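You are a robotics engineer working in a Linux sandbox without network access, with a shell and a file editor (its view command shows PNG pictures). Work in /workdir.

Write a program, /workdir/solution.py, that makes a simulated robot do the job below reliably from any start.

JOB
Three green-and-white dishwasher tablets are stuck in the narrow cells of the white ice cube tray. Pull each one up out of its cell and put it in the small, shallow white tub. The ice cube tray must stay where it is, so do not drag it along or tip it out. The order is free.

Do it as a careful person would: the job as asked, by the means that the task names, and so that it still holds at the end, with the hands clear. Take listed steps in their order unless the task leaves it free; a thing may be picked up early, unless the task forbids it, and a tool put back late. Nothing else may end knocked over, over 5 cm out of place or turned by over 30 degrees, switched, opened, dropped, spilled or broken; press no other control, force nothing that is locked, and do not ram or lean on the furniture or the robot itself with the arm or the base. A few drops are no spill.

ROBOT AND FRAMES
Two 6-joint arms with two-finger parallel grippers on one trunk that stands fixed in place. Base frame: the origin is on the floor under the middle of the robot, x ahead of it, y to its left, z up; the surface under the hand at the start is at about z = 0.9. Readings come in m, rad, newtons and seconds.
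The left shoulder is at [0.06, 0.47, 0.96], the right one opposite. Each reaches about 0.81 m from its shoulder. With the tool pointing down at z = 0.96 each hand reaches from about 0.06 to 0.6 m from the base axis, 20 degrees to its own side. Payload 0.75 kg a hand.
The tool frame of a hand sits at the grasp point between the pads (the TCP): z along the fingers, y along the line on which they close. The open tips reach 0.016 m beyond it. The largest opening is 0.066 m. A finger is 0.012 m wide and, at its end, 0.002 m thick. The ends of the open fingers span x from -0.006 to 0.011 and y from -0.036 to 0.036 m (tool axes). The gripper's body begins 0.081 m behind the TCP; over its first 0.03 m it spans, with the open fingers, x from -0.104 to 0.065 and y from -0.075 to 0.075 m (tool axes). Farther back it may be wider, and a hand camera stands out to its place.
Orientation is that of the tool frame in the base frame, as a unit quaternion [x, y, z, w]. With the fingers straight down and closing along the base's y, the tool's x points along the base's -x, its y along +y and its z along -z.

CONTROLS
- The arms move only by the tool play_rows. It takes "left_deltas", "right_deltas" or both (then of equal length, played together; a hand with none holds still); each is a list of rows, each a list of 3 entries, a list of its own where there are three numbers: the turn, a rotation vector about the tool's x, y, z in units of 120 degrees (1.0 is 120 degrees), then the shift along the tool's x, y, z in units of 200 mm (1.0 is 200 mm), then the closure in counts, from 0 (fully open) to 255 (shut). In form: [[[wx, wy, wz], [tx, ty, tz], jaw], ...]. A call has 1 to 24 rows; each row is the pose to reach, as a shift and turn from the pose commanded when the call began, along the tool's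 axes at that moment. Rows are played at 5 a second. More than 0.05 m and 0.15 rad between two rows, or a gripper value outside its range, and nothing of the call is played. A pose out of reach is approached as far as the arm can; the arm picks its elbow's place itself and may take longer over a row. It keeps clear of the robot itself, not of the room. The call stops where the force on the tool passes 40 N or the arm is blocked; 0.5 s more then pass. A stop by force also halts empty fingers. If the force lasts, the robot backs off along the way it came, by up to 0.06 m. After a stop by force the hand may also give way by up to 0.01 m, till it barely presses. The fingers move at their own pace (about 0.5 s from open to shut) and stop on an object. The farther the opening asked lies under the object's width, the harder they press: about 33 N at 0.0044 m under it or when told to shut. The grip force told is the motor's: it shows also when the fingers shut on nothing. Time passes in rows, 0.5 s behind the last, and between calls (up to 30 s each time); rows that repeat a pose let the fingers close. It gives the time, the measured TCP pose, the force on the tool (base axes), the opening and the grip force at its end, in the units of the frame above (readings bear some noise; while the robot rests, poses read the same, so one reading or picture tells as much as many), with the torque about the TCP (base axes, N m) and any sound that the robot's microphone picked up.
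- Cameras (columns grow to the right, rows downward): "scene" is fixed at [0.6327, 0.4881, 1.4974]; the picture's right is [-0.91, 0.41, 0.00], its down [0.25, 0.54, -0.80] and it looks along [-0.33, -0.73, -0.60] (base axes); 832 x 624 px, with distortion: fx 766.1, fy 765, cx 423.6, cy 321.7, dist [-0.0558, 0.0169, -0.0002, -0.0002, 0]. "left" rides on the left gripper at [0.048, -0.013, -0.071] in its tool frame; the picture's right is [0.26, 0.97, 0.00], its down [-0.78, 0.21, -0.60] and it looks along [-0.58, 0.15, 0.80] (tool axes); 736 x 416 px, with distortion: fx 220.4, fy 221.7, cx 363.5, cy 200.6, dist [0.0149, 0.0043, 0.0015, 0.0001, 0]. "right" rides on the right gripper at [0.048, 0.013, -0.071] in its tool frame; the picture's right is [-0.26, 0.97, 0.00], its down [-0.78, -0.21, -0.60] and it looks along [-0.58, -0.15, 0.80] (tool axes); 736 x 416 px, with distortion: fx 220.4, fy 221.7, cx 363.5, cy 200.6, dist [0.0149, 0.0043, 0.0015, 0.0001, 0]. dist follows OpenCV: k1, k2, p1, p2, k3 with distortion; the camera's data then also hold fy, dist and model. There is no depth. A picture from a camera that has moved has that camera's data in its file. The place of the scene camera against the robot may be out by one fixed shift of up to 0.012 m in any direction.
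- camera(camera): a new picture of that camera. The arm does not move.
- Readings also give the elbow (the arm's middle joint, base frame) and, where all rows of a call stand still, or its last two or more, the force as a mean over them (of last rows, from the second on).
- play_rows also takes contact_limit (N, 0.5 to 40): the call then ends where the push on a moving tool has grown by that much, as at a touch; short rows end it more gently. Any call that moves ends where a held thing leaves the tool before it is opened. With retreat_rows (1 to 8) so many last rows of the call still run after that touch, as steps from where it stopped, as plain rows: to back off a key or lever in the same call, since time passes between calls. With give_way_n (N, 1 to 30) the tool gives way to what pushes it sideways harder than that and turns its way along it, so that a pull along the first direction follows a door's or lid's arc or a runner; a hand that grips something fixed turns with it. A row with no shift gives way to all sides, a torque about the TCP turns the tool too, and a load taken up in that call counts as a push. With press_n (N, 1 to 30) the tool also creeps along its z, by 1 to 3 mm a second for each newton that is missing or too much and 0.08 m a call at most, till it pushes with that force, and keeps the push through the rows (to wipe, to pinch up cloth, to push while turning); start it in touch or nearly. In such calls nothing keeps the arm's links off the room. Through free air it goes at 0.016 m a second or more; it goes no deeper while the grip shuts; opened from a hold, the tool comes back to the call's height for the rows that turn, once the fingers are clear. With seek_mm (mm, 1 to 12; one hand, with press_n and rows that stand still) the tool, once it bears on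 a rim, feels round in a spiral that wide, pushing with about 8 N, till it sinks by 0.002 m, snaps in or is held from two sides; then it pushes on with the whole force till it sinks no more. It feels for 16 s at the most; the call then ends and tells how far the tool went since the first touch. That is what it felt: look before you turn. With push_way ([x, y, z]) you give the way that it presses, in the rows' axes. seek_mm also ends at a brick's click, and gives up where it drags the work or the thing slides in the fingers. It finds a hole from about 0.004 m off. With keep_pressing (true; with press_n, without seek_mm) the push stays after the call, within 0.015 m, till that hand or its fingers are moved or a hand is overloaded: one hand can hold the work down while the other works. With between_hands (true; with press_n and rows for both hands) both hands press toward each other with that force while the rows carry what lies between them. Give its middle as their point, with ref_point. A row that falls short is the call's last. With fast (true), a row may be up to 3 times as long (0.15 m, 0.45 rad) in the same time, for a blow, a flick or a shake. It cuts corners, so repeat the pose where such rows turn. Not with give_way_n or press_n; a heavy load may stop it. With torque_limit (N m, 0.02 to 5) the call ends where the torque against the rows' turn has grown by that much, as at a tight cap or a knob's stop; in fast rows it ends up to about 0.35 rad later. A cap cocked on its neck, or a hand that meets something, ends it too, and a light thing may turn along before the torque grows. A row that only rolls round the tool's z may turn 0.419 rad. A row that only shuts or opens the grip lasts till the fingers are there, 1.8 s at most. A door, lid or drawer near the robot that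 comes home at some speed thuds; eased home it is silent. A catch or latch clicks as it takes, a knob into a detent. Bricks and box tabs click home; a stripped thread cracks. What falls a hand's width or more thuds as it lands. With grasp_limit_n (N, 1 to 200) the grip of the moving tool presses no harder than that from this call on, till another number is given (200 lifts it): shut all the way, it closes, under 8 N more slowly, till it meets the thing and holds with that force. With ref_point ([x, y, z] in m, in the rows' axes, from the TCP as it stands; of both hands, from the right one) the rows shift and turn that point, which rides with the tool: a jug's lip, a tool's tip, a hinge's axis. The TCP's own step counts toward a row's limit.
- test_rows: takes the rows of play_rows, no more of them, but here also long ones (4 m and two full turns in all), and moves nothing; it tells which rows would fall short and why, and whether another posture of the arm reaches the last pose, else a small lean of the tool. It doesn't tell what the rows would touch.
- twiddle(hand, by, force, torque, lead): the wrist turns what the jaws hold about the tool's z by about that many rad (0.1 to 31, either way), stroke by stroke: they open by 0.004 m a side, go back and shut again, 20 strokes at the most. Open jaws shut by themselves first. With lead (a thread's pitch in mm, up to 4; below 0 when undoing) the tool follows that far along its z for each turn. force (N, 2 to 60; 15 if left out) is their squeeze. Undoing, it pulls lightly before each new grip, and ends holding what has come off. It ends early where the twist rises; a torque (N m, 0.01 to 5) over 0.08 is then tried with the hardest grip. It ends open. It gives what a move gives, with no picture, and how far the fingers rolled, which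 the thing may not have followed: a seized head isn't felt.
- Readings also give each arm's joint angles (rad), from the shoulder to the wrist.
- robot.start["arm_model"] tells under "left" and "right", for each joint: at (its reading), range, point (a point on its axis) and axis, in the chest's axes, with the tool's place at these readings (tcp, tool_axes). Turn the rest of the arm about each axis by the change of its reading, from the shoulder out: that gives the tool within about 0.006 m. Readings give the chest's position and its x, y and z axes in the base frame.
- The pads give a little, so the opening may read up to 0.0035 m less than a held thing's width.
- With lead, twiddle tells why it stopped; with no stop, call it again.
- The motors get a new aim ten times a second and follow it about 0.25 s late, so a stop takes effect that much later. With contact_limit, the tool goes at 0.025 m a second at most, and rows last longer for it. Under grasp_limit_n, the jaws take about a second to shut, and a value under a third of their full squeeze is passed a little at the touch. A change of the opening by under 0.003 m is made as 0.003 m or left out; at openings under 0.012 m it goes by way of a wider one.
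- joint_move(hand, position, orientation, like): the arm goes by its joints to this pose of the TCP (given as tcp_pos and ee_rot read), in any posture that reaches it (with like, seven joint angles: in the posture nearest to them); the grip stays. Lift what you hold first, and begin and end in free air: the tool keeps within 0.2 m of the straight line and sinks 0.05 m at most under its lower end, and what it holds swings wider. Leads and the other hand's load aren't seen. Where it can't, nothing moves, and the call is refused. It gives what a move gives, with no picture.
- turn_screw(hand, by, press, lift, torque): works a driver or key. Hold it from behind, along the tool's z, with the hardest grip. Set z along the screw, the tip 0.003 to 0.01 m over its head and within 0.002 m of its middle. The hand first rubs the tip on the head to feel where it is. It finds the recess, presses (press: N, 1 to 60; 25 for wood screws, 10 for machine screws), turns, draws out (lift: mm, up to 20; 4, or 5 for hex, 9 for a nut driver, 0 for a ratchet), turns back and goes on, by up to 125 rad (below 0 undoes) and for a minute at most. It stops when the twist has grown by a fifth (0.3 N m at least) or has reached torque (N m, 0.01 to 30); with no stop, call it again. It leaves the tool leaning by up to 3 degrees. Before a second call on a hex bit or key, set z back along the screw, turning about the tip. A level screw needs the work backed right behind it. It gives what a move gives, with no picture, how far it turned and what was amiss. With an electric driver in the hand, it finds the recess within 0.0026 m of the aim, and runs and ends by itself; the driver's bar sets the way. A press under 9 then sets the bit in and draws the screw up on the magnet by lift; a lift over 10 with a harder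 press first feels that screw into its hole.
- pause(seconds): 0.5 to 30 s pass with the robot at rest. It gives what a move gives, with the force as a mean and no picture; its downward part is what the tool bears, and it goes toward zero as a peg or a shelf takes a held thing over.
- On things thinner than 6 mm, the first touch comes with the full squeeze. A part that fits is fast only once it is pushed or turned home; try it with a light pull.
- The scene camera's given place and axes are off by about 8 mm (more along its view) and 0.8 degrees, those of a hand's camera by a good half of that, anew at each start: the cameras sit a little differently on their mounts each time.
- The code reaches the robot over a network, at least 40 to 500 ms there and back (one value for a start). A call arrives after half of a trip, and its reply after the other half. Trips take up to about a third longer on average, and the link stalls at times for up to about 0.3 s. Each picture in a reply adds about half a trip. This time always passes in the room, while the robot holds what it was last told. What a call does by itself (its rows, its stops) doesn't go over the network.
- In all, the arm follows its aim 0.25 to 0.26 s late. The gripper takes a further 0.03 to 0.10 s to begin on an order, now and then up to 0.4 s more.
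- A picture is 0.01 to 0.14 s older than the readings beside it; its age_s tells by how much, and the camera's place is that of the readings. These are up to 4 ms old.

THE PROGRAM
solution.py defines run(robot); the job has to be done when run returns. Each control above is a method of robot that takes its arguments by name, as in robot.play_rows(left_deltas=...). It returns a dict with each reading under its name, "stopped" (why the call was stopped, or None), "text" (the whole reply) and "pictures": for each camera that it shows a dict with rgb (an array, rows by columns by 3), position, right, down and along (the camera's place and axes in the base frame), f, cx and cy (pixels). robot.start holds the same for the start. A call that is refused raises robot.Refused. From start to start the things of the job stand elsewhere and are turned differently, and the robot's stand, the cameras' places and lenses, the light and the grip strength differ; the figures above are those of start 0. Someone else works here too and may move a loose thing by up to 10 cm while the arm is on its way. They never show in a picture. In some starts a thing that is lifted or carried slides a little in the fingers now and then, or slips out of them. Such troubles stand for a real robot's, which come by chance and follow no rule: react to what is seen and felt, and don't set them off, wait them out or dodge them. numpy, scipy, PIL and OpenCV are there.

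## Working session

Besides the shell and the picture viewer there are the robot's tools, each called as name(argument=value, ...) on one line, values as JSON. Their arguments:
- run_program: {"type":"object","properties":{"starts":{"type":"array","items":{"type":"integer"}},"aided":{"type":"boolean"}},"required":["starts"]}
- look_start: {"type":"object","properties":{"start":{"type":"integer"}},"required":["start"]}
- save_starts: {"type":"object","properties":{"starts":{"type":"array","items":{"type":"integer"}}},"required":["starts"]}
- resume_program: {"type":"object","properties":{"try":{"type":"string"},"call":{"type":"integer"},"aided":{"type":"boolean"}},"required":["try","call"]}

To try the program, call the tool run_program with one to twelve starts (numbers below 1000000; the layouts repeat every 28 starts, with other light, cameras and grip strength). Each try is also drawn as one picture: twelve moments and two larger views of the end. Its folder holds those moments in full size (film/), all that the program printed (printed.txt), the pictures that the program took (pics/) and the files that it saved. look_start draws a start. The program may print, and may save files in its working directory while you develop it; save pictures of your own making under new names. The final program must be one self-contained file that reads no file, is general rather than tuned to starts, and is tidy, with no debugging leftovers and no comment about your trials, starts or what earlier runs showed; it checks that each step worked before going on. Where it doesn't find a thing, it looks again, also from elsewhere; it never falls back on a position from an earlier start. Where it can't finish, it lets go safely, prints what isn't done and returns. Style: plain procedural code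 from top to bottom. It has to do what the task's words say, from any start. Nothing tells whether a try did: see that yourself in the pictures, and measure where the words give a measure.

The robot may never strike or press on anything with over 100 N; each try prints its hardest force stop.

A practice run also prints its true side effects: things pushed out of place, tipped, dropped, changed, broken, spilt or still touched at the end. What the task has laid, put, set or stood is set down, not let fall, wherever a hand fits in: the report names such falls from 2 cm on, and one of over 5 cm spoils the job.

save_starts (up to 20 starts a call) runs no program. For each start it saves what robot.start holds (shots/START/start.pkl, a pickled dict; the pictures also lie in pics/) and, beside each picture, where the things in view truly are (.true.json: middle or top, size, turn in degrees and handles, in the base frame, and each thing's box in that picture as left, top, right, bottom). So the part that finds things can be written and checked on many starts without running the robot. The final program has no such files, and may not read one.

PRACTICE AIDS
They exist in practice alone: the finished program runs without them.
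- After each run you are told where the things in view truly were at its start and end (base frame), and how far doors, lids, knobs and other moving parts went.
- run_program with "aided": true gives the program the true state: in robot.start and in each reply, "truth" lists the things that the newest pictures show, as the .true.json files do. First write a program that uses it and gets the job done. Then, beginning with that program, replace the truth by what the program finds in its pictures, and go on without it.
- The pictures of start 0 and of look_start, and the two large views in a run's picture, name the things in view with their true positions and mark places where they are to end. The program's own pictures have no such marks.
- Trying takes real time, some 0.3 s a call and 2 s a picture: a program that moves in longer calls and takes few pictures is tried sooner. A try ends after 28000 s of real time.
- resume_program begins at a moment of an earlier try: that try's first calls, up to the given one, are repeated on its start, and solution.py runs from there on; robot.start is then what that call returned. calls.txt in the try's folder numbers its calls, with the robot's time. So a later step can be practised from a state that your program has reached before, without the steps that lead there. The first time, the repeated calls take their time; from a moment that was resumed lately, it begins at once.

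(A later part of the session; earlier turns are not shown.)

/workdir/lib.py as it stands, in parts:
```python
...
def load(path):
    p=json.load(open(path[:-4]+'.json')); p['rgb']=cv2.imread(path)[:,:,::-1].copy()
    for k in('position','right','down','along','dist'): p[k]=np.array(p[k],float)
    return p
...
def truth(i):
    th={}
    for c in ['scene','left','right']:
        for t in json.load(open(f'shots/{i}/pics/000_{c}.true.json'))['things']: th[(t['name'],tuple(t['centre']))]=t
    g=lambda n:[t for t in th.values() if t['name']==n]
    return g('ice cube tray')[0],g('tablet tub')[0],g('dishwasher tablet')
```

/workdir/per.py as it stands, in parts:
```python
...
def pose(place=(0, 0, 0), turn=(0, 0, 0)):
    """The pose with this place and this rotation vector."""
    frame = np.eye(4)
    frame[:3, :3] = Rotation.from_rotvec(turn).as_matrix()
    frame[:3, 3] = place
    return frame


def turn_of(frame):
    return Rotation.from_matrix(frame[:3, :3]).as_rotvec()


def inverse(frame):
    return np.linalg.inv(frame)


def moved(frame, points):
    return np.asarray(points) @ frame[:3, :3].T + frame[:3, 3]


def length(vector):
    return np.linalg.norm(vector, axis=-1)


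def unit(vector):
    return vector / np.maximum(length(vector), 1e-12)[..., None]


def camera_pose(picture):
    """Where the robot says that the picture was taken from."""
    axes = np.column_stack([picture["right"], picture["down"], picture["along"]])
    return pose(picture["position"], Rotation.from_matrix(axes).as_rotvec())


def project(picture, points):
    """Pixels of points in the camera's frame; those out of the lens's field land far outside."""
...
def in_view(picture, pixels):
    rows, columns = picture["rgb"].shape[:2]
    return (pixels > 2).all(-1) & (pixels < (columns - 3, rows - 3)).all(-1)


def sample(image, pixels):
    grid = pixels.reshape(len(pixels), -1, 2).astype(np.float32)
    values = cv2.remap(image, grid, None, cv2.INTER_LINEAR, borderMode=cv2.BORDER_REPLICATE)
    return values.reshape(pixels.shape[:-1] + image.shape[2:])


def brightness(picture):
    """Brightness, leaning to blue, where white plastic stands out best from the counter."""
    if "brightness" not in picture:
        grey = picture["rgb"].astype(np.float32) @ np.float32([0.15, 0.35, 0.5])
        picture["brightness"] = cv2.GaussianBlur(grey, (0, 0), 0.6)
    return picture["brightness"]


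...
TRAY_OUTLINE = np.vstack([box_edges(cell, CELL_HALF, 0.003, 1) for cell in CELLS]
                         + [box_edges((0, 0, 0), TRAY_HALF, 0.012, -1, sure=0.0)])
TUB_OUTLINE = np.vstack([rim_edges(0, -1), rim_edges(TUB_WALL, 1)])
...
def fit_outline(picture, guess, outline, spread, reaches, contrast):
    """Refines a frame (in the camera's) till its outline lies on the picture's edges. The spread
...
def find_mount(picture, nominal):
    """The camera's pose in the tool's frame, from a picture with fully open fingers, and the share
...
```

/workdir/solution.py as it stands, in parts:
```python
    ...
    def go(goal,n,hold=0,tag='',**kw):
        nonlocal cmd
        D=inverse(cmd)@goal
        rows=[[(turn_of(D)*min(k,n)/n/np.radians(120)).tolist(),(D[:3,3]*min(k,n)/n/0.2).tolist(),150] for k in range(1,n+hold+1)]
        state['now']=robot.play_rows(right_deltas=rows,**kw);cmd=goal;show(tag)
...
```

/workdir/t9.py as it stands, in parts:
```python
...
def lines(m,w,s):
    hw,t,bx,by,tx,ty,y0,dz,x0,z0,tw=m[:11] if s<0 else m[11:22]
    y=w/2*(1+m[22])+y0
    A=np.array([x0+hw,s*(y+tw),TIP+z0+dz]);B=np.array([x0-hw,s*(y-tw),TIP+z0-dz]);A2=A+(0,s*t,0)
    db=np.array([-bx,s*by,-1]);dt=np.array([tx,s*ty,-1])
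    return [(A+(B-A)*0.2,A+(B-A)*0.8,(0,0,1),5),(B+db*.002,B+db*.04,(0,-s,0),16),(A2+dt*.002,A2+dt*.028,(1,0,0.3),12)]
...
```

View /workdir/pics/m.png

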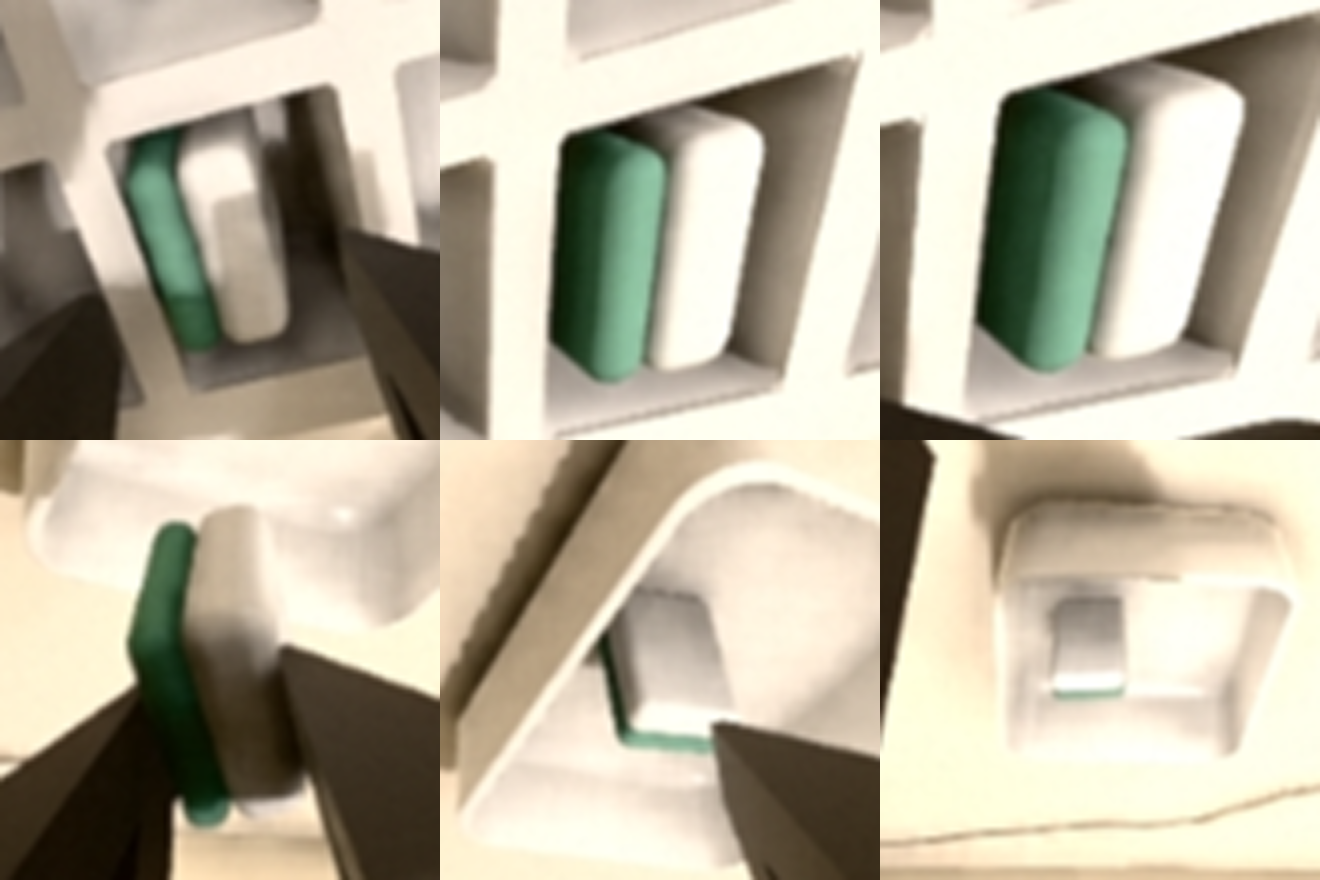

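```bash
cd /workdir && cat > src/a_head.py <<'EOF'
"""Pull three dishwasher tablets out of an ice cube tray and set them down in a tub.

The arms' readings are off by several degrees, so all close work is steered by the hand's
camera: its place on the hand is found from the fingers, and the hand's place against the
tray or the tub from their outlines. Poses are 4 x 4 matrices, lengths metres.
"""
import cv2
import numpy as np
from scipy.spatial.transform import Rotation

# The things. The frames of the tray and the tub lie in their top faces, x along their length.
COUNTER, FLOOR, TRAY_TOP, TUB_TOP = 0.9, 0.904, 0.932, 0.935
TRAY_HALF, CELL_HALF, CELL_PITCH, CELL_ROW = (0.135, 0.0525), (0.0143, 0.0189), 0.0352, 0.0223
CELLS = np.array([(i * CELL_PITCH, j * CELL_ROW, 0) for i in range(-3, 4) for j in (-1, 1)])
TUB_HALF, TUB_WALL, TUB_CORNER = (0.0625, 0.05), 0.0024, 0.014
TABLETS, TABLET_HALF, GREEN_FROM = 3, np.array([0.0075, 0.013, 0.018]), 0.002  # green where x is larger
WORK_MIDDLE, WORK_RADIUS = (0.47, 0.0), 0.33
GRID = 0.002

# The robot. TIP and WRIST are places along the tool's z.
SIDES = {"right": -1, "left": 1}
SHOULDERS = {hand: np.array([0.06, 0.47 * side, 0.96]) for hand, side in SIDES.items()}
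WRIST, WRIST_REACH = -0.2, 0.593
TIP, TIP_HALF_WIDTH, FULL_OPENING = 0.016, 0.0048, 0.066
GRIP_FORCE = 20
UP = np.array([0.0, 0.0, 1.0])
EOF
cat > src/d_search.py <<'EOF'


# ---------------------------------------------------------------- finding the tray and the tub

def level_grid(middle, radius, height, step):
    """A square of points at one height, x along its columns and y along its rows."""
    steps = np.arange(-round(radius / step), round(radius / step) + 1) * step
    x, y = np.meshgrid(middle[0] + steps, middle[1] + steps)
    return np.dstack([x, y, np.full_like(x, height)])


def top_view(picture, image, grid):
    """An image that belongs to the picture, as it falls on the points of a grid."""
    pixels = project(picture, moved(inverse(picture["camera"]), grid))
    return sample(image, pixels) * in_view(picture, pixels)


def shifted(image, x, y):
    """A top view read this far off along x and y."""
    return np.roll(image, (-round(y / GRID), -round(x / GRID)), (0, 1))


def side_scores(evidence, half_length):
    """Evidence for an edge along the columns, as its mean over a side's length, with some slack."""
    mean = cv2.blur(evidence, (1, 2 * round(half_length / GRID) + 1))
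    return cv2.dilate(mean, np.ones((1, 3), np.uint8))


def tray_scores(view):
    """How well each place of a top view fits the middle of a tray that lies along its rows."""
    cell = 0
    for image, (half, other), back in ((view, CELL_HALF, np.asarray), (view.T, CELL_HALF[::-1], np.transpose)):
        rise = np.tanh(cv2.Sobel(image, cv2.CV_32F, 1, 0) / 0.25)
        cell = cell + back(shifted(side_scores(rise, other), half, 0) + shifted(side_scores(-rise, other), -half, 0))
    return sum(shifted(cell, x, y) for x, y, _ in CELLS) / (4 * len(CELLS))


def tub_scores(view):
    """The same for the tub, whose rim shows as a thin bright line."""
    sides = []
    for image, (half, other), back in ((view, TUB_HALF, np.asarray), (view.T, TUB_HALF[::-1], np.transpose)):
        image = cv2.blur(image, (1, 5))
        over = image - shifted(image, 2 * GRID, 0), image - shifted(image, -2 * GRID, 0)
        ridge = side_scores(np.tanh(np.maximum(np.minimum(*over) + 0.1 * np.maximum(*over), 0) / 0.03), other - 0.008)
        sides += [back(shifted(ridge, s * (half - TUB_WALL / 2), 0)) for s in (-1, 1)]
    return np.mean(np.sqrt(np.maximum(sides, 0)), 0)


def candidates(picture, scores, height, middle, radius, count):
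    """The likeliest level poses at this height and around this middle, the best first."""
    grid = level_grid(middle, radius + TRAY_HALF[0], height, GRID)
    view, size = top_view(picture, np.log(brightness(picture) + 20), grid), len(grid)
    offsets = grid - grid[size // 2, size // 2]
    found = []
    for degrees in range(0, 180, 3):
        turn = cv2.getRotationMatrix2D((size // 2, size // 2), degrees, 1)
        score = scores(cv2.warpAffine(view, turn, (size, size))) * (length(offsets) < radius)
        frame = pose(grid[size // 2, size // 2], np.radians(degrees) * UP)
        for _ in range(3):
            _, best, _, (column, row) = cv2.minMaxLoc(score)
            found.append((best, frame @ pose(offsets[row, column])))
            cv2.circle(score, (column, row), round(0.02 / GRID), 0, -1)
    kept = []
    for _, frame in sorted(found, key=lambda entry: -entry[0]):
        if not any(distance(frame, other) < 0.02 and abs(frame[:3, 0] @ other[:3, 0]) > 0.97 for other in kept):
            kept.append(frame)
    return kept[:count]
EOF
cat > src/g_tablets.py <<'EOF'


# ---------------------------------------------------------------- finding the tablets

def green_image(picture):
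    """1 where the picture is clearly greener than its whites, else 0."""
    red, green, blue = cv2.GaussianBlur(picture["rgb"].astype(np.float32), (0, 0), 0.6).transpose(2, 0, 1)
    lit = (red > 100) & (red < 240)
    cast = np.percentile(green[lit] / red[lit], 90) if lit.any() else 1
    return ((green - cast * red > 0.06 * (green + red + 40)) & (green > blue) & (red < 220)).astype(np.float32)


def room_in(frame, half, corner, points):
    """How far points lie inside a level rectangle with round corners (below 0: outside)."""
    over = np.abs(moved(inverse(frame), points)[..., :2]) - half + corner
    return corner - length(np.maximum(over, 0)) - np.minimum(over.max(-1), 0)


def zones_of(state, points):
    """What lies under each point: the counter, the tub, the tray's top or one of its cells."""
    zones = np.full(points.shape[:-1], ON_COUNTER)
    zones[room_in(state["tub"], TUB_HALF, TUB_CORNER, points) > 0] = IN_TUB
    zones[room_in(state["tray"], TRAY_HALF, 0, points) > 0] = ON_TRAY
    for number, cell in enumerate(CELLS):
        zones[room_in(state["tray"] @ pose(cell), CELL_HALF, 0, points) > 0] = number
    return zones


def overlaps(state, picture, tablets, points, green):
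    """For each of these poses of a tablet, how well the green that it would show matches the
    green seen (0 to 1). The points lie at the height of the rims, which hide what is under them."""
    eye = picture["camera"][:3, 3]
    eyes = ((eye - tablets[:, None, :3, 3]) @ tablets[:, :3, :3]).astype(np.float32)
    rays = ((points - eye) @ tablets[:, :3, :3]).astype(np.float32) + 1e-9
    half = np.float32(TABLET_HALF - 0.0005)
    enter, leave = ((-half * np.sign(rays) - eyes) / rays).max(-1), ((half * np.sign(rays) - eyes) / rays).min(-1)
    open_to_view = (enter < 1) | (zones_of(state, points) == zones_of(state, tablets[:, None, :3, 3]))
    shown = (enter < leave) & open_to_view & (eyes[..., 0] + enter * rays[..., 0] > GREEN_FROM)
    return (shown & green).sum(1) / (shown | green).sum(1)


def fit_in_cell(state, picture, points, green):
    """The tablet, upright in a cell, that best explains a green patch, and its overlap."""
    patch = moved(inverse(state["tray"]), points[green].mean(0))
    centre = (0, 0, FLOOR + TABLET_HALF[2] - TRAY_TOP)
    tablets = np.array([state["tray"] @ pose(cell + centre + (x, y, 0), turn * UP)
                        for cell in CELLS[np.argsort(length(CELLS - patch))[:2]] for turn in (0, np.pi)
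                        for x in np.arange(-0.007, 0.0071, 0.001) for y in np.arange(-0.006, 0.0061, 0.002)])
    scores = overlaps(state, picture, tablets, points, green)
    return tablets[scores.argmax()], scores.max()


def fit_loose(state, picture, points, green, floor):
    """The same for a tablet that stands or lies anyhow on a floor of this height."""
    eye, patch = picture["camera"][:3, 3], points[green].mean(0)
    tablets = []
    for tipped in ((0, 0, 0), (1, 0, 0), (0, 1, 0), (0, -1, 0)):
        for turn in np.radians(np.arange(0, 360, 20)):
            tablet = pose(turn=turn * UP) @ pose(turn=np.pi / 2 * np.array(tipped))
            half_height, layer = np.abs(tablet[2, :3]) @ TABLET_HALF, tablet[:3, 0] * 0.005
            level = floor + half_height + layer[2] + (half_height / 2 if tipped[1] == 0 else 0)
            seen = eye + (patch - eye) * (level - eye[2]) / (patch[2] - eye[2])
            for back in (0, 0.012):
                tablet[:3, 3] = *(seen - layer)[:2] + back * unit((patch - eye)[:2]), floor + half_height
                tablets.append(tablet.copy())
    tablets = np.array(tablets)
    scores = overlaps(state, picture, tablets, points, green)
    for keep, step in ((48, 4), (24, 3), (16, 2), (12, 2), (8, 2), (8, 1), (6, 1), (4, 1), (4, 0.5), (2, 0.5)):
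        best = np.argsort(-scores)[:keep]
        tablets, scores = tablets[best], scores[best]
        for change in step * np.vstack([np.eye(3), -np.eye(3)]):
            trials = tablets.copy()
            trials[:, :3, :3] = pose(turn=0.05 * change[2] * UP)[:3, :3] @ tablets[:, :3, :3]
            trials[:, :2, 3] += 0.001 * change[:2]
            trial_scores = overlaps(state, picture, trials, points, green)
            better = trial_scores > scores
            tablets[better], scores[better] = trials[better], trial_scores[better]
    return tablets[scores.argmax()], scores.max()


def find_tablets(state, picture, middle, radius):
    """The poses of the tablets that a picture shows around this middle."""
    grid = level_grid(middle, radius, TRAY_TOP, 0.001)
    green = top_view(picture, green_image(picture), grid) > 0.5
    _, patches, boxes, _ = cv2.connectedComponentsWithStats(cv2.dilate(np.uint8(green), np.ones((5, 5))))
    tablets = []
    for number, (left, top, width, height, _) in enumerate(boxes[1:], 1):
        window = np.s_[max(top - 6, 0):top + height + 6, max(left - 6, 0):left + width + 6]
        points, patch = grid[window].reshape(-1, 3), (green & (patches == number))[window].ravel()
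        if patch.sum() < 25 or max(width, height) > 90:
            continue
        zone = zones_of(state, points[patch].mean(0)[None])[0]
        fit = fit_in_cell(state, picture, points, patch) if zone >= ON_TRAY else (None, 0)
        if fit[1] < 0.55:
            floors = {ON_COUNTER: [COUNTER], IN_TUB: [FLOOR]}.get(zone, [FLOOR, TRAY_TOP])
            loose = [fit_loose(state, picture, points, patch, floor) for floor in floors]
            fit = max([(fit[0], 1.5 * fit[1])] + loose, key=lambda entry: entry[1])
        if fit[1] > 0.3:
            tablets.append(fit[0])
            if "dbg" in state: state["dbg"].append((zone, fit[1]))
    return tablets
EOF
python3 - <<'EOF'
import re
s=open('/workdir/src/a_head.py').read()
s=s.replace("WORK_MIDDLE,","ON_COUNTER, IN_TUB, ON_TRAY = -3, -2, -1  # the zones; those of the cells are their numbers\nWORK_MIDDLE,")
open('/workdir/src/a_head.py','w').write(s)
s=open('/workdir/src/b_geom.py').read()
s=s.replace('''def unit(vector):''','''def distance(frame, other):
    return length(frame[:3, 3] - other[:3, 3])


def unit(vector):''')
open('/workdir/src/b_geom.py','w').write(s)
EOF
cat src/a_head.py src/b_geom.py src/c_outline.py src/d_search.py src/e_motion.py src/f_fingers.py src/g_tablets.py > per.py
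cat > t13.py <<'EOF'
from per import *
from lib import load, truth
import time,sys
np.set_printoptions(suppress=True,precision=1,linewidth=200)
for i in range(28):
    p=load(f'shots/{i}/pics/000_scene.png'); tr,tb,tabs=truth(i); C=p['camera']=camera_pose(p)
    W=pose((*tr['centre'][:2],.932),np.radians(tr['yaw'])*UP);B=pose((*tb['centre'][:2],.935),np.radians(tb['yaw'])*UP)
    F,q,v=max((fit_outline(p,inverse(C)@f,TRAY_OUTLINE,(0.02,0.02,1,1,1,0.01),(6,5,4,3,2,2),0.05) for f in candidates(p,tray_scores,.932,W[:2,3],0.04,3)),key=lambda r:r[1])
    if (C@F)[:3,0]@W[:3,0]<0: F=F@pose(turn=np.pi*UP)
    p['camera']=W@inverse(F);st=dict(tray=W,tub=B,dbg=[]);t0=time.time()
    T=find_tablets(st,p,WORK_MIDDLE,WORK_RADIUS);o=''
    for t,d in zip(T,st['dbg']):
        e=min((moved(inverse(W),t[:3,3])-moved(inverse(W),x['centre']) for x in tabs),key=length)
        o+=' | %2d %.2f %s'%(*d,(e*1000).round())
    print(i,'q%.2f'%q,'%.1fs'%(time.time()-t0),o)
EOF
python3 t13.py
```

```text
0 q0.89 0.4s  | 10 0.85 [0. 0. 0.] |  6 0.90 [-1. -1.  0.] |  2 0.88 [-1. -1.  0.]
1 q0.96 0.4s  |  2 0.70 [1. 0. 0.] |  6 0.66 [ 2. -0.  0.] | 10 0.70 [ 1. -0.  0.]
2 q0.97 0.3s  |  2 0.82 [-0.  0.  0.] |  6 0.84 [-0.  0.  0.] | 10 0.87 [-0. -0.  0.]
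3 q0.83 0.3s  | -1 0.75 [1. 1. 0.] |  6 0.79 [ 2. -0.  0.] | 10 0.79 [1. 0. 0.]
4 q0.95 0.3s  | 10 0.90 [-0.  0.  0.] |  6 0.95 [-0. -1.  0.] |  2 0.92 [-0. -1.  0.]
5 q0.81 0.2s  | -1 0.73 [ 2. -1.  0.] | -1 0.73 [ 2. -0.  0.] | 10 0.76 [2. 1. 0.]
6 q0.97 0.3s  | 10 0.91 [0. 0. 0.] |  6 0.91 [-0. -1.  0.] |  2 0.88 [ 1. -1.  0.]
7 q0.98 0.3s  | 10 0.88 [ 0. -0.  0.] |  6 0.90 [ 1. -0.  0.] |  2 0.86 [ 0. -1.  0.]
8 q0.93 0.4s  |  2 0.76 [ 1. -3.  0.] |  6 0.73 [ 0. -0.  0.] | 10 0.75 [ 0. -2.  0.]
9 q0.96 0.2s  | -1 0.66 [ 1. -1.  0.] | -1 0.72 [ 1. -0.  0.] | 10 0.70 [ 1. -0.  0.]
10 q0.89 0.2s  | -1 0.67 [ 1. -0.  0.] | -1 0.73 [ 2. -0.  0.] | -1 0.87 [ 2. -1.  0.]
11 q0.89 0.3s  |  2 0.77 [ 1. -0.  0.] |  6 0.74 [ 2. -1.  0.] | 10 0.76 [ 1. -1.  0.]
12 q0.97 0.3s  |  2 0.87 [ 1. -1.  0.] |  6 0.88 [0. 0. 0.] | 10 0.89 [-0. -1.  0.]
13 q0.98 0.3s  | 10 0.89 [ 1. -0.  0.] |  6 0.86 [ 0. -0.  0.] |  2 0.88 [0. 1. 0.]
14 q0.99 0.2s  |  2 0.65 [ 0. -0.  0.] |  6 0.72 [0. 2. 0.] | 10 0.70 [0. 2. 0.]
15 q0.92 0.2s  |  2 0.70 [ 1. -1.  0.] |  6 0.71 [ 1. -1.  0.] | 10 0.73 [2. 0. 0.]
16 q0.94 0.3s  |  2 0.71 [ 2. -0.  0.] |  6 0.73 [ 2. -1.  0.] | 10 0.71 [1. 0. 0.]
17 q0.91 0.3s  |  2 0.85 [ 1. -1.  0.] |  6 0.85 [1. 0. 0.] | 10 0.88 [0. 1. 0.]
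18 q0.90 0.3s  | -1 0.68 [ 2. -2.  0.] | -1 0.64 [ 2. -1.  0.] | 10 0.65 [2. 0. 0.]
19 q0.97 0.3s  | 10 0.88 [-1. -1.  0.] |  6 0.89 [ 0. -2.  0.] |  2 0.91 [ 0. -0.  0.]
20 q0.98 0.3s  |  2 0.87 [ 0. -1.  0.] |  6 0.91 [ 1. -0.  0.] | 10 0.88 [0. 0. 0.]
21 q0.98 0.2s  | 10 0.91 [-0. -0.  0.] |  6 0.86 [ 0. -0.  0.] |  2 0.88 [-0. -1.  0.]
22 q0.96 0.3s  | -1 0.75 [ 1. -1.  0.] | -1 0.77 [ 2. -1.  0.] | 10 0.73 [1. 0. 0.]
23 q0.94 0.3s  | 10 0.73 [ 1. -5.  0.] |  6 0.67 [ 1. -2.  0.] |  2 0.73 [ 0. -3.  0.]
24 q0.96 0.3s  |  2 0.71 [ 2. -2.  0.] |  6 0.70 [ 2. -1.  0.] | 10 0.74 [2. 1. 0.]
25 q0.91 0.3s  | 10 0.87 [-1. -0.  0.] |  6 0.86 [-1. -0.  0.] |  2 0.84 [-1. -0.  0.]
26 q0.99 0.3s  |  2 0.87 [ 0. -1.  0.] |  6 0.88 [ 1. -1.  0.] | 10 0.87 [ 0. -0.  0.]
27 q0.94 0.3s  | 10 0.89 [0. 0. 0.] |  6 0.90 [ 0. -1.  0.] |  2 0.90 [ 1. -1.  0.]
```

```bash
cd /workdir && cp src/e_motion.py src/old_e_motion.txt && cat > src/e_motion.py <<'EOF'


# ---------------------------------------------------------------- moving

def tool_pose(tip, forward, lean=0.0):
    """The TCP's pose with the fingertips at this point, the camera looking along the level
    direction forward, and the fingers leaning that way from the vertical."""
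    upright = pose(tip, np.arctan2(forward[1], forward[0]) * UP) @ pose(turn=(0, np.pi - lean, 0))
    return upright @ pose((0, 0, -TIP))


def tip_of(frame):
    return moved(frame, (0, 0, TIP))


def corrected(frame, error):
    """A pose of the TCP raised and tilted at the fingertips; an error is such a shift and turn."""
    return pose(tip_of(frame) + error[:3], error[3:]) @ pose(-tip_of(frame)) @ frame


def read_pose(state, hand):
    """The pose of a hand's TCP as the motors tell it."""
    now = state["now"]
    return pose(now[hand + "_tcp_pos"], Rotation.from_quat(now[hand + "_ee_rot"]).as_rotvec())


def true_pose(state, hand):
    """The same, less the error that the hand's camera has shown."""
    return corrected(read_pose(state, hand), state["error"][hand])


def arm_span(state, hand, frame):
    """From the shoulder to the wrist, with the TCP at this pose."""
    return moved(corrected(frame, -state["error"][hand]), (0, 0, WRIST)) - SHOULDERS[hand]


def within_reach(state, hand, frame):
    """The pose, drawn back on the level toward the shoulder if it is out of reach."""
    span = arm_span(state, hand, frame)
    excess = length(span[:2]) - np.sqrt(WRIST_REACH ** 2 - span[2] ** 2)
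    return pose(-max(excess, 0) * unit(span * (1, 1, 0))) @ frame


def move(state, hand, goals, opening=None, step=0.03, rest=1, **limits):
    """Takes a hand through these poses in straight lines. False if it was stopped."""
    if opening is not None:
        state["jaw"][hand] = round(255 * (1 - min(opening / FULL_OPENING, 1)))
    path = [read_pose(state, hand)]
    for goal in goals:
        start, end = path[-1], corrected(goal, -state["error"][hand])
        shift, turn = end[:3, 3] - start[:3, 3], turn_of(inverse(start) @ end)
        count = int(max(length(shift) / step, length(turn) / min(5 * step, 0.14))) + 1
        path += [pose(k / count * shift) @ start @ pose(turn=k / count * turn) for k in range(1, count + 1)]
    path += [path[-1]] * rest
    for first in range(0, len(path) - 1, 24):
        changes = [inverse(path[first]) @ frame for frame in path[first + 1:first + 25]]
        rows = [[(turn_of(change) / np.radians(120)).tolist(), (change[:3, 3] / 0.2).tolist(), state["jaw"][hand]]
                for change in changes]
        state["now"] = state["robot"].play_rows(**{hand + "_deltas": rows}, **limits)
        if state["now"]["stopped"]:
            return False
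    return True


def rise_to(state, hand, height, step=0.01):
    """Takes the fingertips straight up to this height, if they are below it."""
    here = true_pose(state, hand)
    lift = height - tip_of(here)[2]
    return lift < 0.005 or move(state, hand, [within_reach(state, hand, pose(lift * UP) @ here)], step=step, rest=0)


def park(state, hand):
    """Takes an empty hand back in front of the chest, clear of the other and of the view."""
    home = tool_pose((0.13, 0.22 * SIDES[hand], 1.09), (0.3, -SIDES[hand]))
    if distance(true_pose(state, hand), home) > 0.03:
        rise_to(state, hand, CARRY_HEIGHT)
        move(state, hand, [home], opening=FULL_OPENING, step=0.04, rest=0)


def holds(state, hand):
    """Whether the shut fingers are kept apart by something."""
    return state["jaw"][hand] == 255 and state["now"][hand + "_gripper_width"] > 0.008
EOF
cat > src/h_look.py <<'EOF'


# ---------------------------------------------------------------- looking

def look(state, source):
    """A new picture, with the best known pose of its camera. A hand's picture with fully open
    fingers also serves to find the camera's place on the hand."""
    picture = dict(state["robot"].camera(camera=source)["pictures"][source], source=source)
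    picture["camera"] = camera_pose(picture)
    if source != "scene":
        if state["jaw"][source] == 0 and state["mount_share"][source] < 0.75:
            mount, share = find_mount(picture, inverse(read_pose(state, source)) @ picture["camera"])
            if share > max(state["mount_share"][source], MOUNT_SHARE):
                state["mount"][source], state["mount_share"][source] = mount, share
            note("mount", source, share)
        if source in state["mount"]:
            picture["camera"] = true_pose(state, source) @ state["mount"][source]
        else:
            picture["camera"] = true_pose(state, source) @ inverse(read_pose(state, source)) @ picture["camera"]
    return picture


def best_fit(state, picture, name, guesses):
    """The best fit of the tray's or the tub's outline from these guesses, as merit and pose."""
    outline, _, height, contrast, _ = THINGS[name]
    camera, fits = picture["camera"], [(0, None)]
    spread = (0.02, 0.02, 1, 1, 1, 0.01) if picture["source"] == "scene" else (0.05, 0.05, 0.2, 0.05, 0.05, 0.02)
    for guess in guesses:
        frame, on_edge, shown = fit_outline(picture, inverse(camera) @ guess, outline, spread, (8, 6, 4, 3, 2, 1.5), contrast)
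        frame = camera @ frame
        on_tray = name == "tub" and "tray" in state and room_in(state["tray"], TRAY_HALF, 0, frame[:3, 3]) > -0.02
        if frame[2, 2] > 0.98 and abs(frame[2, 3] - height) < 0.035 and not on_tray:
            fits.append((on_edge * min(2 * shown, 1) * (0.9 + 0.1 * shown), frame))
    return max(fits, key=lambda fit: fit[0])


def locate(state, picture, name, radii):
    """Finds the tray or the tub in a picture, searching ever farther (0: not at all) around where
    it was. As it stands level and at a known height, it also shows the error of the camera's pose."""
    _, scores, height, _, needed = THINGS[name]
    known, source = state.get(name), picture["source"]
    for radius in radii:
        guesses = [] if known is None else [known]
        if radius:
            middle = WORK_MIDDLE if known is None or radius == WORK_RADIUS else known[:2, 3]
            guesses += candidates(picture, scores, height, middle, radius, 5)
        merit, frame = best_fit(state, picture, name, guesses)
        note("locate", name, source, radius, merit)
        if merit >= needed:
            break
    else:
        return False
    if name == "tray" and radius:
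        frame = best_fit(state, picture, name, [frame @ pose((k * CELL_PITCH, 0, 0)) for k in (0, -1, 1)])[1]

    pivot = frame[:3, 3] if source == "scene" else tip_of(true_pose(state, source))
    tilt = np.cross(frame[:3, 2], UP)
    change = pose(pivot, tilt) @ pose(-pivot)
    rise = (height - (change @ frame)[2, 3]) * UP
    change = pose(rise) @ change
    picture["camera"], frame = change @ picture["camera"], change @ frame
    if source != "scene":
        state["error"][source] += np.r_[rise, tilt]

    ahead = frame[:3, 0] if known is None or frame[:3, 0] @ known[:3, 0] > 0 else -frame[:3, 0]
    state[name] = pose(frame[:3, 3], np.arctan2(ahead[1], ahead[0]) * UP)
    other = "tub" if name == "tray" else "tray"
    if source != state["source"] and known is not None and other in state and distance(frame, known) < 0.045:
        state[other] = pose(frame[:3, 3] - known[:3, 3]) @ state[other]  # each camera has its own offset
    state["source"] = source
    return True


def sort_tablets(state, tablets):
    """Notes those that are in the tub, and returns the others, the tray's first."""
    zones = [zones_of(state, tablet[None, :3, 3])[0] for tablet in tablets]
    inside = [inverse(state["tub"]) @ tablet for tablet, zone in zip(tablets, zones) if zone == IN_TUB]
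    state["counted"] = max(state["counted"], len(inside))
    state["in_tub"] = inside + [old for old in state["in_tub"] if all(distance(old, new) > 0.03 for new in inside)]
    return [tablets[k] for k in np.argsort(zones)[::-1] if zones[k] != IN_TUB]


def survey(state):
    """Finds the tray, the tub and the tablets that are not in it yet: with the scene camera, and
    where that leaves something missing, with the hands' cameras from several places."""
    for source, tip, forward, lean in LOOKOUTS:
        for hand in SIDES:
            if hand != source:
                park(state, hand)
        if source != "scene":
            rise_to(state, source, CARRY_HEIGHT)
            move(state, source, [within_reach(state, source, tool_pose(tip, forward, lean))], opening=FULL_OPENING)
        picture = look(state, source)
        seen = [locate(state, picture, name, (0.05, WORK_RADIUS) if name in state else (WORK_RADIUS,)) for name in THINGS]
        if any(seen) and "tray" in state and "tub" in state:
            tablets = sort_tablets(state, find_tablets(state, picture, WORK_MIDDLE, WORK_RADIUS))
            note("survey", source, seen, len(tablets), state["counted"])
            if not seen[1] and state["counted"] >= TABLETS:
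                tablets = [tablet for tablet in tablets if distance(tablet, state["tub"]) > 0.1]
            if tablets or state["counted"] >= TABLETS:
                return tablets
    return []
EOF
cat > src/i_pick.py <<'EOF'


# ---------------------------------------------------------------- taking a tablet

def hand_points(opening):
    """Points on the outside of the fingers and of the gripper's body, in the tool's frame."""
    back = np.arange(0, 0.061, 0.005)
    fingers = [np.column_stack([x * (TIP_HALF_WIDTH + slope * back), y * (opening / 2 + 0.002 + 0.43 * back), TIP - back])
               for x, slope in ((1, 0.2), (-1, 0.36)) for y in (-1, 1)]
    body = [(x, y, -0.081) for x in (0.045, 0.065) for y in np.linspace(-0.075, 0.075, 11)]
    return np.vstack(fingers + [body])


def clearance(state, points):
    """How near a set of points comes to the tray and to the tub's wall."""
    tray = np.maximum(-room_in(state["tray"], TRAY_HALF, 0, points), points[..., 2] - TRAY_TOP)
    wall = np.maximum(np.abs(room_in(state["tub"], TUB_HALF, TUB_CORNER, points) - 0.003) - 0.003, points[..., 2] - TUB_TOP)
    return np.minimum(tray, wall).min(-1)


def least_lean(state, hand, tip, forward):
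    """The least lean with which the fingertips reach this point; a right angle if there is none."""
    for lean in LEANS:
        if length(arm_span(state, hand, tool_pose(tip, forward, lean))) < WRIST_REACH:
            return lean
    return np.pi / 2


def level_ways(tablet):
    """The four level directions along a tablet's edges, each with the tablet's width across it."""
    return [(sign * np.cross(tablet[:3, k], UP), 2 * TABLET_HALF[k])
            for k in range(3) if abs(tablet[2, k]) < 0.5 for sign in (-1, 1)]


def grip_pose(state, tablet, forward, lean):
    """The pose in which the fingers shut on a tablet: deep, but just clear of what is under them."""
    middle = tablet[:3, 3]
    ground = COUNTER + 0.002 if zones_of(state, middle[None])[0] == ON_COUNTER else TRAY_TOP
    top = middle[2] + np.abs(tablet[2, :3]) @ TABLET_HALF
    height = max(ground + TIP_GAP, top - 0.012) + TIP_HALF_WIDTH * np.sin(lean)
    return tool_pose(np.r_[middle[:2], height] + 0.003 * np.tan(lean) * forward, forward, lean)


def best_grip(state, hand, tablet):
    """The easiest way for a hand to take a tablet, as cost, forward direction and lean."""
    outward = unit((tablet[:3, 3] - SHOULDERS[hand]) * (1, 1, 0))
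    grips = []
    for forward, width in level_ways(tablet):
        lean = least_lean(state, hand, np.r_[tablet[:2, 3], tablet[2, 3] + 0.05], forward)
        room = clearance(state, moved(grip_pose(state, tablet, forward, lean), hand_points(width + OPEN_BY)))
        cost = lean + 25 * width - 0.2 * forward @ outward + 100 * max(TIP_GAP - room, 0)
        grips.append((cost, forward, lean))
    return min(grips, key=lambda grip: grip[0])


def effort(state, hand, tablet):
    """How awkward it is for a hand to take this tablet and bring it to the tub."""
    outward = unit((state["tub"][:3, 3] - SHOULDERS[hand]) * (1, 1, 0))
    lean = least_lean(state, hand, state["tub"][:3, 3] + 0.04 * UP - 0.02 * outward, outward)
    return max(best_grip(state, hand, tablet)[0], 0.5) + 2 * max(lean - 0.7, 0) + 0.1 * (hand == "left")


def sight_tablet(state, hand, tablet, radii):
    """Looks anew at the tray and at a tablet. Returns the tablet's pose, or None if it isn't seen."""
    picture = look(state, hand)
    if zones_of(state, tablet[None, :3, 3])[0] == ON_COUNTER:
        if radii[0]:
            locate(state, picture, "tray", radii[:1])
            locate(state, picture, "tub", radii[:1])
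    else:
        in_tray = inverse(state["tray"]) @ tablet
        if not locate(state, picture, "tray", radii):
            return None
        tablet = state["tray"] @ in_tray
    found = find_tablets(state, picture, tablet[:3, 3], 0.14 if radii[0] else 0.05)
    found = [other for other in found if zones_of(state, other[None, :3, 3])[0] != IN_TUB]
    return min(found, key=lambda other: distance(other, tablet), default=None)


def off_by(state, hand, goal):
    """Where the fingertips are against those of a goal (forward, sideways, up), and the turn between."""
    here, side = true_pose(state, hand), goal[:3, 1]
    shift = tip_of(here) - tip_of(goal)
    return np.array([shift @ np.cross(side, UP), shift @ side, shift[2]]), length(turn_of(inverse(goal) @ here))


def hover(state, hand, tablet):
    """Brings the open hand high over a tablet, till the camera's place on the hand and the tablet's
    pose are known. Returns that pose, or None."""
    for swing, height in ((0, 0.07), (0, 0.07), (0.5, 0.1), (-0.5, 0.1), (0, 0.14)):
        _, forward, lean = best_grip(state, hand, tablet)
        goal = tool_pose(np.r_[tablet[:2, 3], TRAY_TOP + height], moved(pose(turn=swing * UP), forward), min(lean, 0.5))
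        if not move(state, hand, [within_reach(state, hand, goal)], opening=FULL_OPENING):
            return None
        found = sight_tablet(state, hand, tablet, (0.05, 0.15))
        if found is not None:
            tablet = found
            if hand in state["mount"] and length(tip_of(true_pose(state, hand))[:2] - tablet[:2, 3]) < 0.07:
                return tablet
    return None


def close_in(state, hand, tablet):
    """Steers the fingers down on both sides of a tablet, looking after each step. The last steps go
    straight down, since the joints stick in small corrections. Returns the tablet's pose, or None."""
    _, forward, lean = best_grip(state, hand, tablet)
    if lean > LEANS[-1]:
        return None
    gap, straight = 0.04, False
    for step in range(16):
        forward, width = max(level_ways(tablet), key=lambda way: way[0] @ forward)
        goal = grip_pose(state, tablet, forward, lean)
        (along, aside, up), turn = off_by(state, hand, goal)
        note("close", step, gap, 1000 * np.array([along, aside, up]), np.degrees(turn), width)
        above = tablet[2, 3] + np.abs(tablet[2, :3]) @ TABLET_HALF + 0.008 - tip_of(goal)[2]
        slack = 2 if straight else 1 + step / 10
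        lined_up = abs(along) < 0.003 * slack and abs(aside) < 0.0015 * slack and turn < 0.04 * slack
        if lined_up and up < 0.002:
            return tablet
        straight = lined_up and up < above + 0.008
        if straight:
            goals = [pose(((0.005 if up > 0.01 else 0) - up) * UP) @ true_pose(state, hand)]
        elif np.hypot(along, aside) > 0.015 or turn > 0.2:
            rise_to(state, hand, CARRY_HEIGHT - 0.015)
            goals = [within_reach(state, hand, pose((CARRY_HEIGHT - 0.015 - tip_of(goal)[2]) * UP) @ goal)]
        else:
            goals = [pose(max(above, min(up, above + 0.004)) * UP) @ goal]
        if not move(state, hand, goals, opening=width + OPEN_BY, step=0.005 if straight else 0.012):
            return None
        tablet = sight_tablet(state, hand, tablet, (0, 0.05, 0.15))
        if tablet is None:
            return None
    return None


def pull_out(state, hand, tablet):
    """Shuts the fingers on a tablet and lifts it straight up. Returns its pose in the tool's frame,
    or None if it isn't held or the tray comes along."""
    move(state, hand, [], opening=0, rest=3, grasp_limit_n=GRIP_FORCE)
    note("shut", state["now"][hand + "_gripper_width"], state["now"][hand + "_finger_force"])
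    if not holds(state, hand):
        return None
    start = true_pose(state, hand)
    held = inverse(start) @ tablet
    held[1, 3] = 0
    zone = zones_of(state, tablet[None, :3, 3])[0]
    if zone >= 0:
        inward = 0.4 * (moved(state["tray"], CELLS[zone]) - tablet[:3, 3]) * (1, 1, 0)
        move(state, hand, [pose(inward + 0.018 * UP) @ start], step=0.004)
        error, tray = state["error"][hand].copy(), state["tray"]
        if locate(state, look(state, hand), "tray", (0,)) and error[2] - state["error"][hand][2] > 0.006:
            state["error"][hand], state["tray"] = error, tray
            move(state, hand, [start], step=0.004)
            return None
        note("lift", 1000 * (tip_of(true_pose(state, hand)) - tip_of(start)), 1000 * (state["tray"] - tray)[:2, 3])
    rise_to(state, hand, CARRY_HEIGHT)
    return held if holds(state, hand) else None
EOF
cat > src/j_place.py <<'EOF'


# ---------------------------------------------------------------- setting a tablet down

def best_release(state, hand, held, in_tub):
    """The pose in which to let the tablet go, in the tub or else on the counter beside the tray: just
    over the floor, clear of the walls and the other tablets, with little lean. None if out of reach."""
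    middle, radius = (state["tub"][:3, 3], 0.06) if in_tub else (state["tray"][:3, 3] + (0.1, 0, 0), 0.1)
    forward = unit((middle - SHOULDERS[hand]) * (1, 1, 0))
    spots = level_grid(middle, radius, FLOOR if in_tub else COUNTER, radius / 15).reshape(-1, 3)
    spots = spots[zones_of(state, spots) == (IN_TUB if in_tub else ON_COUNTER)]
    others = np.vstack([moved(state["tub"] @ other, TABLET_POINTS) for other in state["in_tub"]] + [SHOULDERS[hand]])
    heading = pose(turn=np.arctan2(forward[1], forward[0]) * UP)
    best_merit, best = -np.inf, None
    for lean in LEANS[::2]:
        frame = tool_pose((0, 0, 0), forward, lean)
        tablet = moved(frame @ held, TABLET_POINTS)
        foot = np.r_[tablet.mean(0)[:2], tablet[:, 2].min()]
        frame, tablet = pose(-foot) @ frame, tablet - foot
        near = spots[length(spots + 0.045 * UP + arm_span(state, hand, frame)) < WRIST_REACH][:, None]
        if not len(near):
            continue
        if in_tub:
            room = room_in(state["tub"], TUB_HALF, TUB_CORNER, near + tablet).min(1) - 0.005
        else:
            room = clearance(state, near + tablet * (1, 1, 0)) - 0.02
        apart = -room_in(heading, np.abs(tablet @ heading[:3, :2]).max(0), 0, others - near).max(1)
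        fingers = moved(frame, hand_points(state["now"][hand + "_gripper_width"] + RELEASE_BY))
        for gap in np.arange(RELEASE_GAP, 0.035, 0.005):
            free = clearance(state, near + gap * UP + fingers)
            merit = (np.minimum(room, 0.012) + 0.6 * np.minimum(apart, 0.016) + 1.5 * np.minimum(free, 0.008)
                     - 0.5 * gap - 0.008 * lean - 0.03 * max(lean - 0.7, 0))
            merit[(room < 0.003) | (free < 0)] = -np.inf
            if merit.max() > best_merit:
                best_merit, best = merit.max(), pose(near[merit.argmax(), 0] + gap * UP) @ frame
                info = np.degrees(lean), 1000 * np.array([gap, room[merit.argmax()], apart[merit.argmax()], free[merit.argmax()]])
    if best is not None: note("release", *info)
    return best


def tub_lookout(state, hand, back, height):
    """A pose from which the hand's camera sees into the tub."""
    forward = unit((state["tub"][:3, 3] - SHOULDERS[hand]) * (1, 1, 0))
    tip = np.r_[(state["tub"][:3, 3] - back * forward)[:2], height]
    lean = np.clip(least_lean(state, hand, tip, forward), 0.35, 0.75)
    return within_reach(state, hand, tool_pose(tip, forward, lean))


def sight_tub(state, hand):
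    """Carries the tablet toward the tub and finds that, if need be from farther off or with the
    scene camera's help."""
    for back, height in ((0.05, CARRY_HEIGHT), (0.04, 1.02), (0.11, 1.04), (0.05, 1.01), (0.08, CARRY_HEIGHT)):
        move(state, hand, [tub_lookout(state, hand, back, height)], step=0.02)
        if not holds(state, hand):
            return False
        if locate(state, look(state, hand), "tub", (0.04, 0.15)):
            return True
        if back > 0.1:
            locate(state, look(state, "scene"), "tub", (0.15, WORK_RADIUS))
    return False


def line_up(state, hand, held):
    """Brings the tablet over a free spot of the tub, looking till it is there. Returns the pose in
    which to let it go, or None."""
    goal = None
    for _ in range(6):
        if goal is None:
            if not sight_tub(state, hand):
                return None
            goal = best_release(state, hand, held, in_tub=True)
            if goal is None:
                return None
        in_tub = inverse(state["tub"]) @ goal
        lowest = moved(goal @ held, TABLET_POINTS)[:, 2].min()
        move(state, hand, [pose((TUB_TOP + 0.018 - lowest) * UP) @ goal], step=0.015)
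        if not holds(state, hand):
            return None
        goal = state["tub"] @ in_tub if locate(state, look(state, hand), "tub", (0, 0.03)) else None
        if goal is not None:
            shift, turn = off_by(state, hand, goal)
            note("line", 1000 * shift, np.degrees(turn))
            if length(shift[:2]) < 0.005 and turn < 0.1:
                return goal
            if length(shift[:2]) > 0.015 or turn > 0.15:
                goal = None
    return None


def set_down(state, hand, goal):
    """Lowers the tablet to this pose of the hand and lets it go. False if it didn't get there."""
    for _ in range(3):
        moving = move(state, hand, [goal], step=0.008)
        up = off_by(state, hand, goal)[0][2]
        note("down", 1000 * off_by(state, hand, goal)[0], state["now"][hand + "_wrist_force"])
        if up < 0.003 or not moving:
            break
    if up > 0.012 or not holds(state, hand):
        return False
    let_go(state, hand)
    return True


def let_go(state, hand):
    move(state, hand, [], opening=state["now"][hand + "_gripper_width"] + RELEASE_BY, rest=3)
    rise_to(state, hand, CARRY_HEIGHT)


def deliver(state, hand, held):
    """Puts the held tablet in the tub and counts what is in there. If that can't be done, the tablet
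    is set down on the counter."""
    for _ in range(2):
        goal = line_up(state, hand, held) if holds(state, hand) else None
        if goal is not None and set_down(state, hand, goal):
            state["in_tub"].append(inverse(state["tub"]) @ goal @ held)
            move(state, hand, [tub_lookout(state, hand, 0.05, 1.03)], opening=FULL_OPENING, step=0.02)
            picture = look(state, hand)
            if locate(state, picture, "tub", (0, 0.04)):
                sort_tablets(state, find_tablets(state, picture, state["tub"][:3, 3], 0.085))
            note("counted", state["counted"])
            return
        rise_to(state, hand, CARRY_HEIGHT)
    if holds(state, hand):
        goal = best_release(state, hand, held, in_tub=False)
        if goal is not None:
            move(state, hand, [within_reach(state, hand, pose(0.05 * UP) @ goal)], step=0.02)
            set_down(state, hand, goal)


# ---------------------------------------------------------------- the job

def run(robot):
    state = {"robot": robot, "now": robot.start, "source": None, "in_tub": [], "counted": 0, "mount": {},
             "jaw": dict.fromkeys(SIDES, 0), "mount_share": dict.fromkeys(SIDES, 0),
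             "error": {hand: np.zeros(6) for hand in SIDES}}
    tablets = survey(state)
    for attempt in range(ATTEMPTS):
        if not tablets:
            break
        efforts = [(effort(state, hand, tablet), number, hand) for number, tablet in enumerate(tablets) for hand in SIDES]
        _, number, hand = min(efforts)
        note("attempt", attempt, hand, tablets[number][:3, 3] * 1000, [round(e[0], 2) for e in efforts])
        park(state, "left" if hand == "right" else "right")
        tablet = hover(state, hand, tablets[number])
        if tablet is not None:
            tablet = close_in(state, hand, tablet)
        held = None if tablet is None else pull_out(state, hand, tablet)
        if held is not None:
            deliver(state, hand, held)
        if state["jaw"][hand] == 255:
            let_go(state, hand)
        tablets = survey(state)
    for hand in SIDES:
        park(state, hand)
    if tablets or state["counted"] < TABLETS:
        print(f"Not done: {state['counted']} of {TABLETS} tablets are seen in the tub, {len(tablets)} outside it.")
    else:
        print("All three tablets are in the tub.")
EOF
python3 - <<'EOF'
s=open('/workdir/src/a_head.py').read()
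s=s.replace("ON_COUNTER, IN_TUB","TABLET_POINTS = TABLET_HALF * np.stack(np.meshgrid(*[(-1, 0, 1)] * 3), -1).reshape(-1, 3)\nON_COUNTER, IN_TUB")
s=s.replace("GRIP_FORCE = 20\n","""MOUNT_SHARE = 0.45

# The handling.
GRIP_FORCE, ATTEMPTS = 20, 9
OPEN_BY, RELEASE_BY = 0.02, 0.012  # how much wider than the tablet the fingers open
TIP_GAP, RELEASE_GAP, CARRY_HEIGHT = 0.0015, 0.004, 0.992
LEANS = np.radians(np.arange(0, 58, 1.5))
LOOKOUTS = [("scene", None, None, None)] + [
    (hand, (x, y * side, z), (1, -turn * side), lean) for hand, side in SIDES.items()
    for x, y, z, turn, lean in ((0.28, 0.1, 1.07, 0.3, 0.1), (0.45, 0.09, 1.05, 0.6, 0.4), (0.42, -0.03, 1.05, 0.9, 0.5))]
""")
open('/workdir/src/a_head.py','w').write(s)
s=open('/workdir/src/h_look.py').read()
s=s.replace('''-- looking

''','''-- looking

# Outline, scores, height, the contrast of an edge, and the merit that a fit needs.
THINGS = {"tray": (TRAY_OUTLINE, tray_scores, TRAY_TOP, 0.05, 0.62), "tub": (TUB_OUTLINE, tub_scores, TUB_TOP, 0.025, 0.52)}


''')
open('/workdir/src/h_look.py','w').write(s)
EOF
cat > src/z_debug.py <<'EOF'


# ---- development wrapper
import pickle, traceback, sys, time
np.set_printoptions(suppress=True, precision=1, linewidth=200)
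LOG = []; TXT = []
def note(*a):
    s = ' '.join(('%.3g' % x) if isinstance(x, (float, np.floating)) else str(x) for x in a)
    TXT.append('[%d] %s' % (len(LOG) - 1, s))
class Spy:
    def __init__(s, r): s.r = r; s.start = r.start; s.Refused = r.Refused; s.n = 0
    def play_rows(s, **k):
        o = s.r.play_rows(**k); s.n += 1
        if o['stopped']: note('STOPPED call', s.n, o['stopped'])
        for l in o['text'].split('\n'):
            if any(w in l.lower() for w in ('sound', 'heard', 'thud', 'short', 'slid')): note('TEXT', l[:200])
        return o
    def camera(s, **k):
        o = s.r.camera(**k); s.n += 1; s.truth = o.get('truth'); return o
_run, _look = run, look
def look(state, source):
    p = _look(state, source)
    LOG.append(dict(tag=sys._getframe(1).f_code.co_name, cam=source, call=state['robot'].n, truth=state['robot'].truth,
        pic={k: v for k, v in p.items() if k != 'brightness'}, now={k: v for k, v in state['now'].items() if k not in ('pictures',)},
        state={k: pickle.loads(pickle.dumps(v)) for k, v in state.items() if k not in ('robot', 'now')}))
    return p
def run(robot):
    t0 = time.process_time()
    try: _run(Spy(robot))
    except Exception: print(traceback.format_exc()[-700:]); TXT.append(traceback.format_exc())
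    print('pics', len(LOG), 'attempts', sum('attempt' in t for t in TXT), 'stops', sum('STOPPED' in t for t in TXT), 'cpu %.0f' % (time.process_time() - t0))
    open('notes.txt', 'w').write('\n'.join(TXT) + '\n')
    for l in LOG: l['pic']['rgb'] = cv2.imencode('.png', l['pic']['rgb'])[1]
    pickle.dump(LOG, open('log.pkl', 'wb'))
EOF
cat > build.sh <<'EOF'
#!/bin/bash
cd /workdir; cat src/{a_head,b_geom,c_outline,d_search,e_motion,f_fingers,g_tablets,h_look,i_pick,j_place,z_debug}.py > solution.py; cp solution.py per.py; python3 -c "import per"
EOF
chmod +x build.sh; ./build.sh; df -h /workdir | tail -1
```

```text
/dev/vda        252G  1.8G   80G   3% /
```

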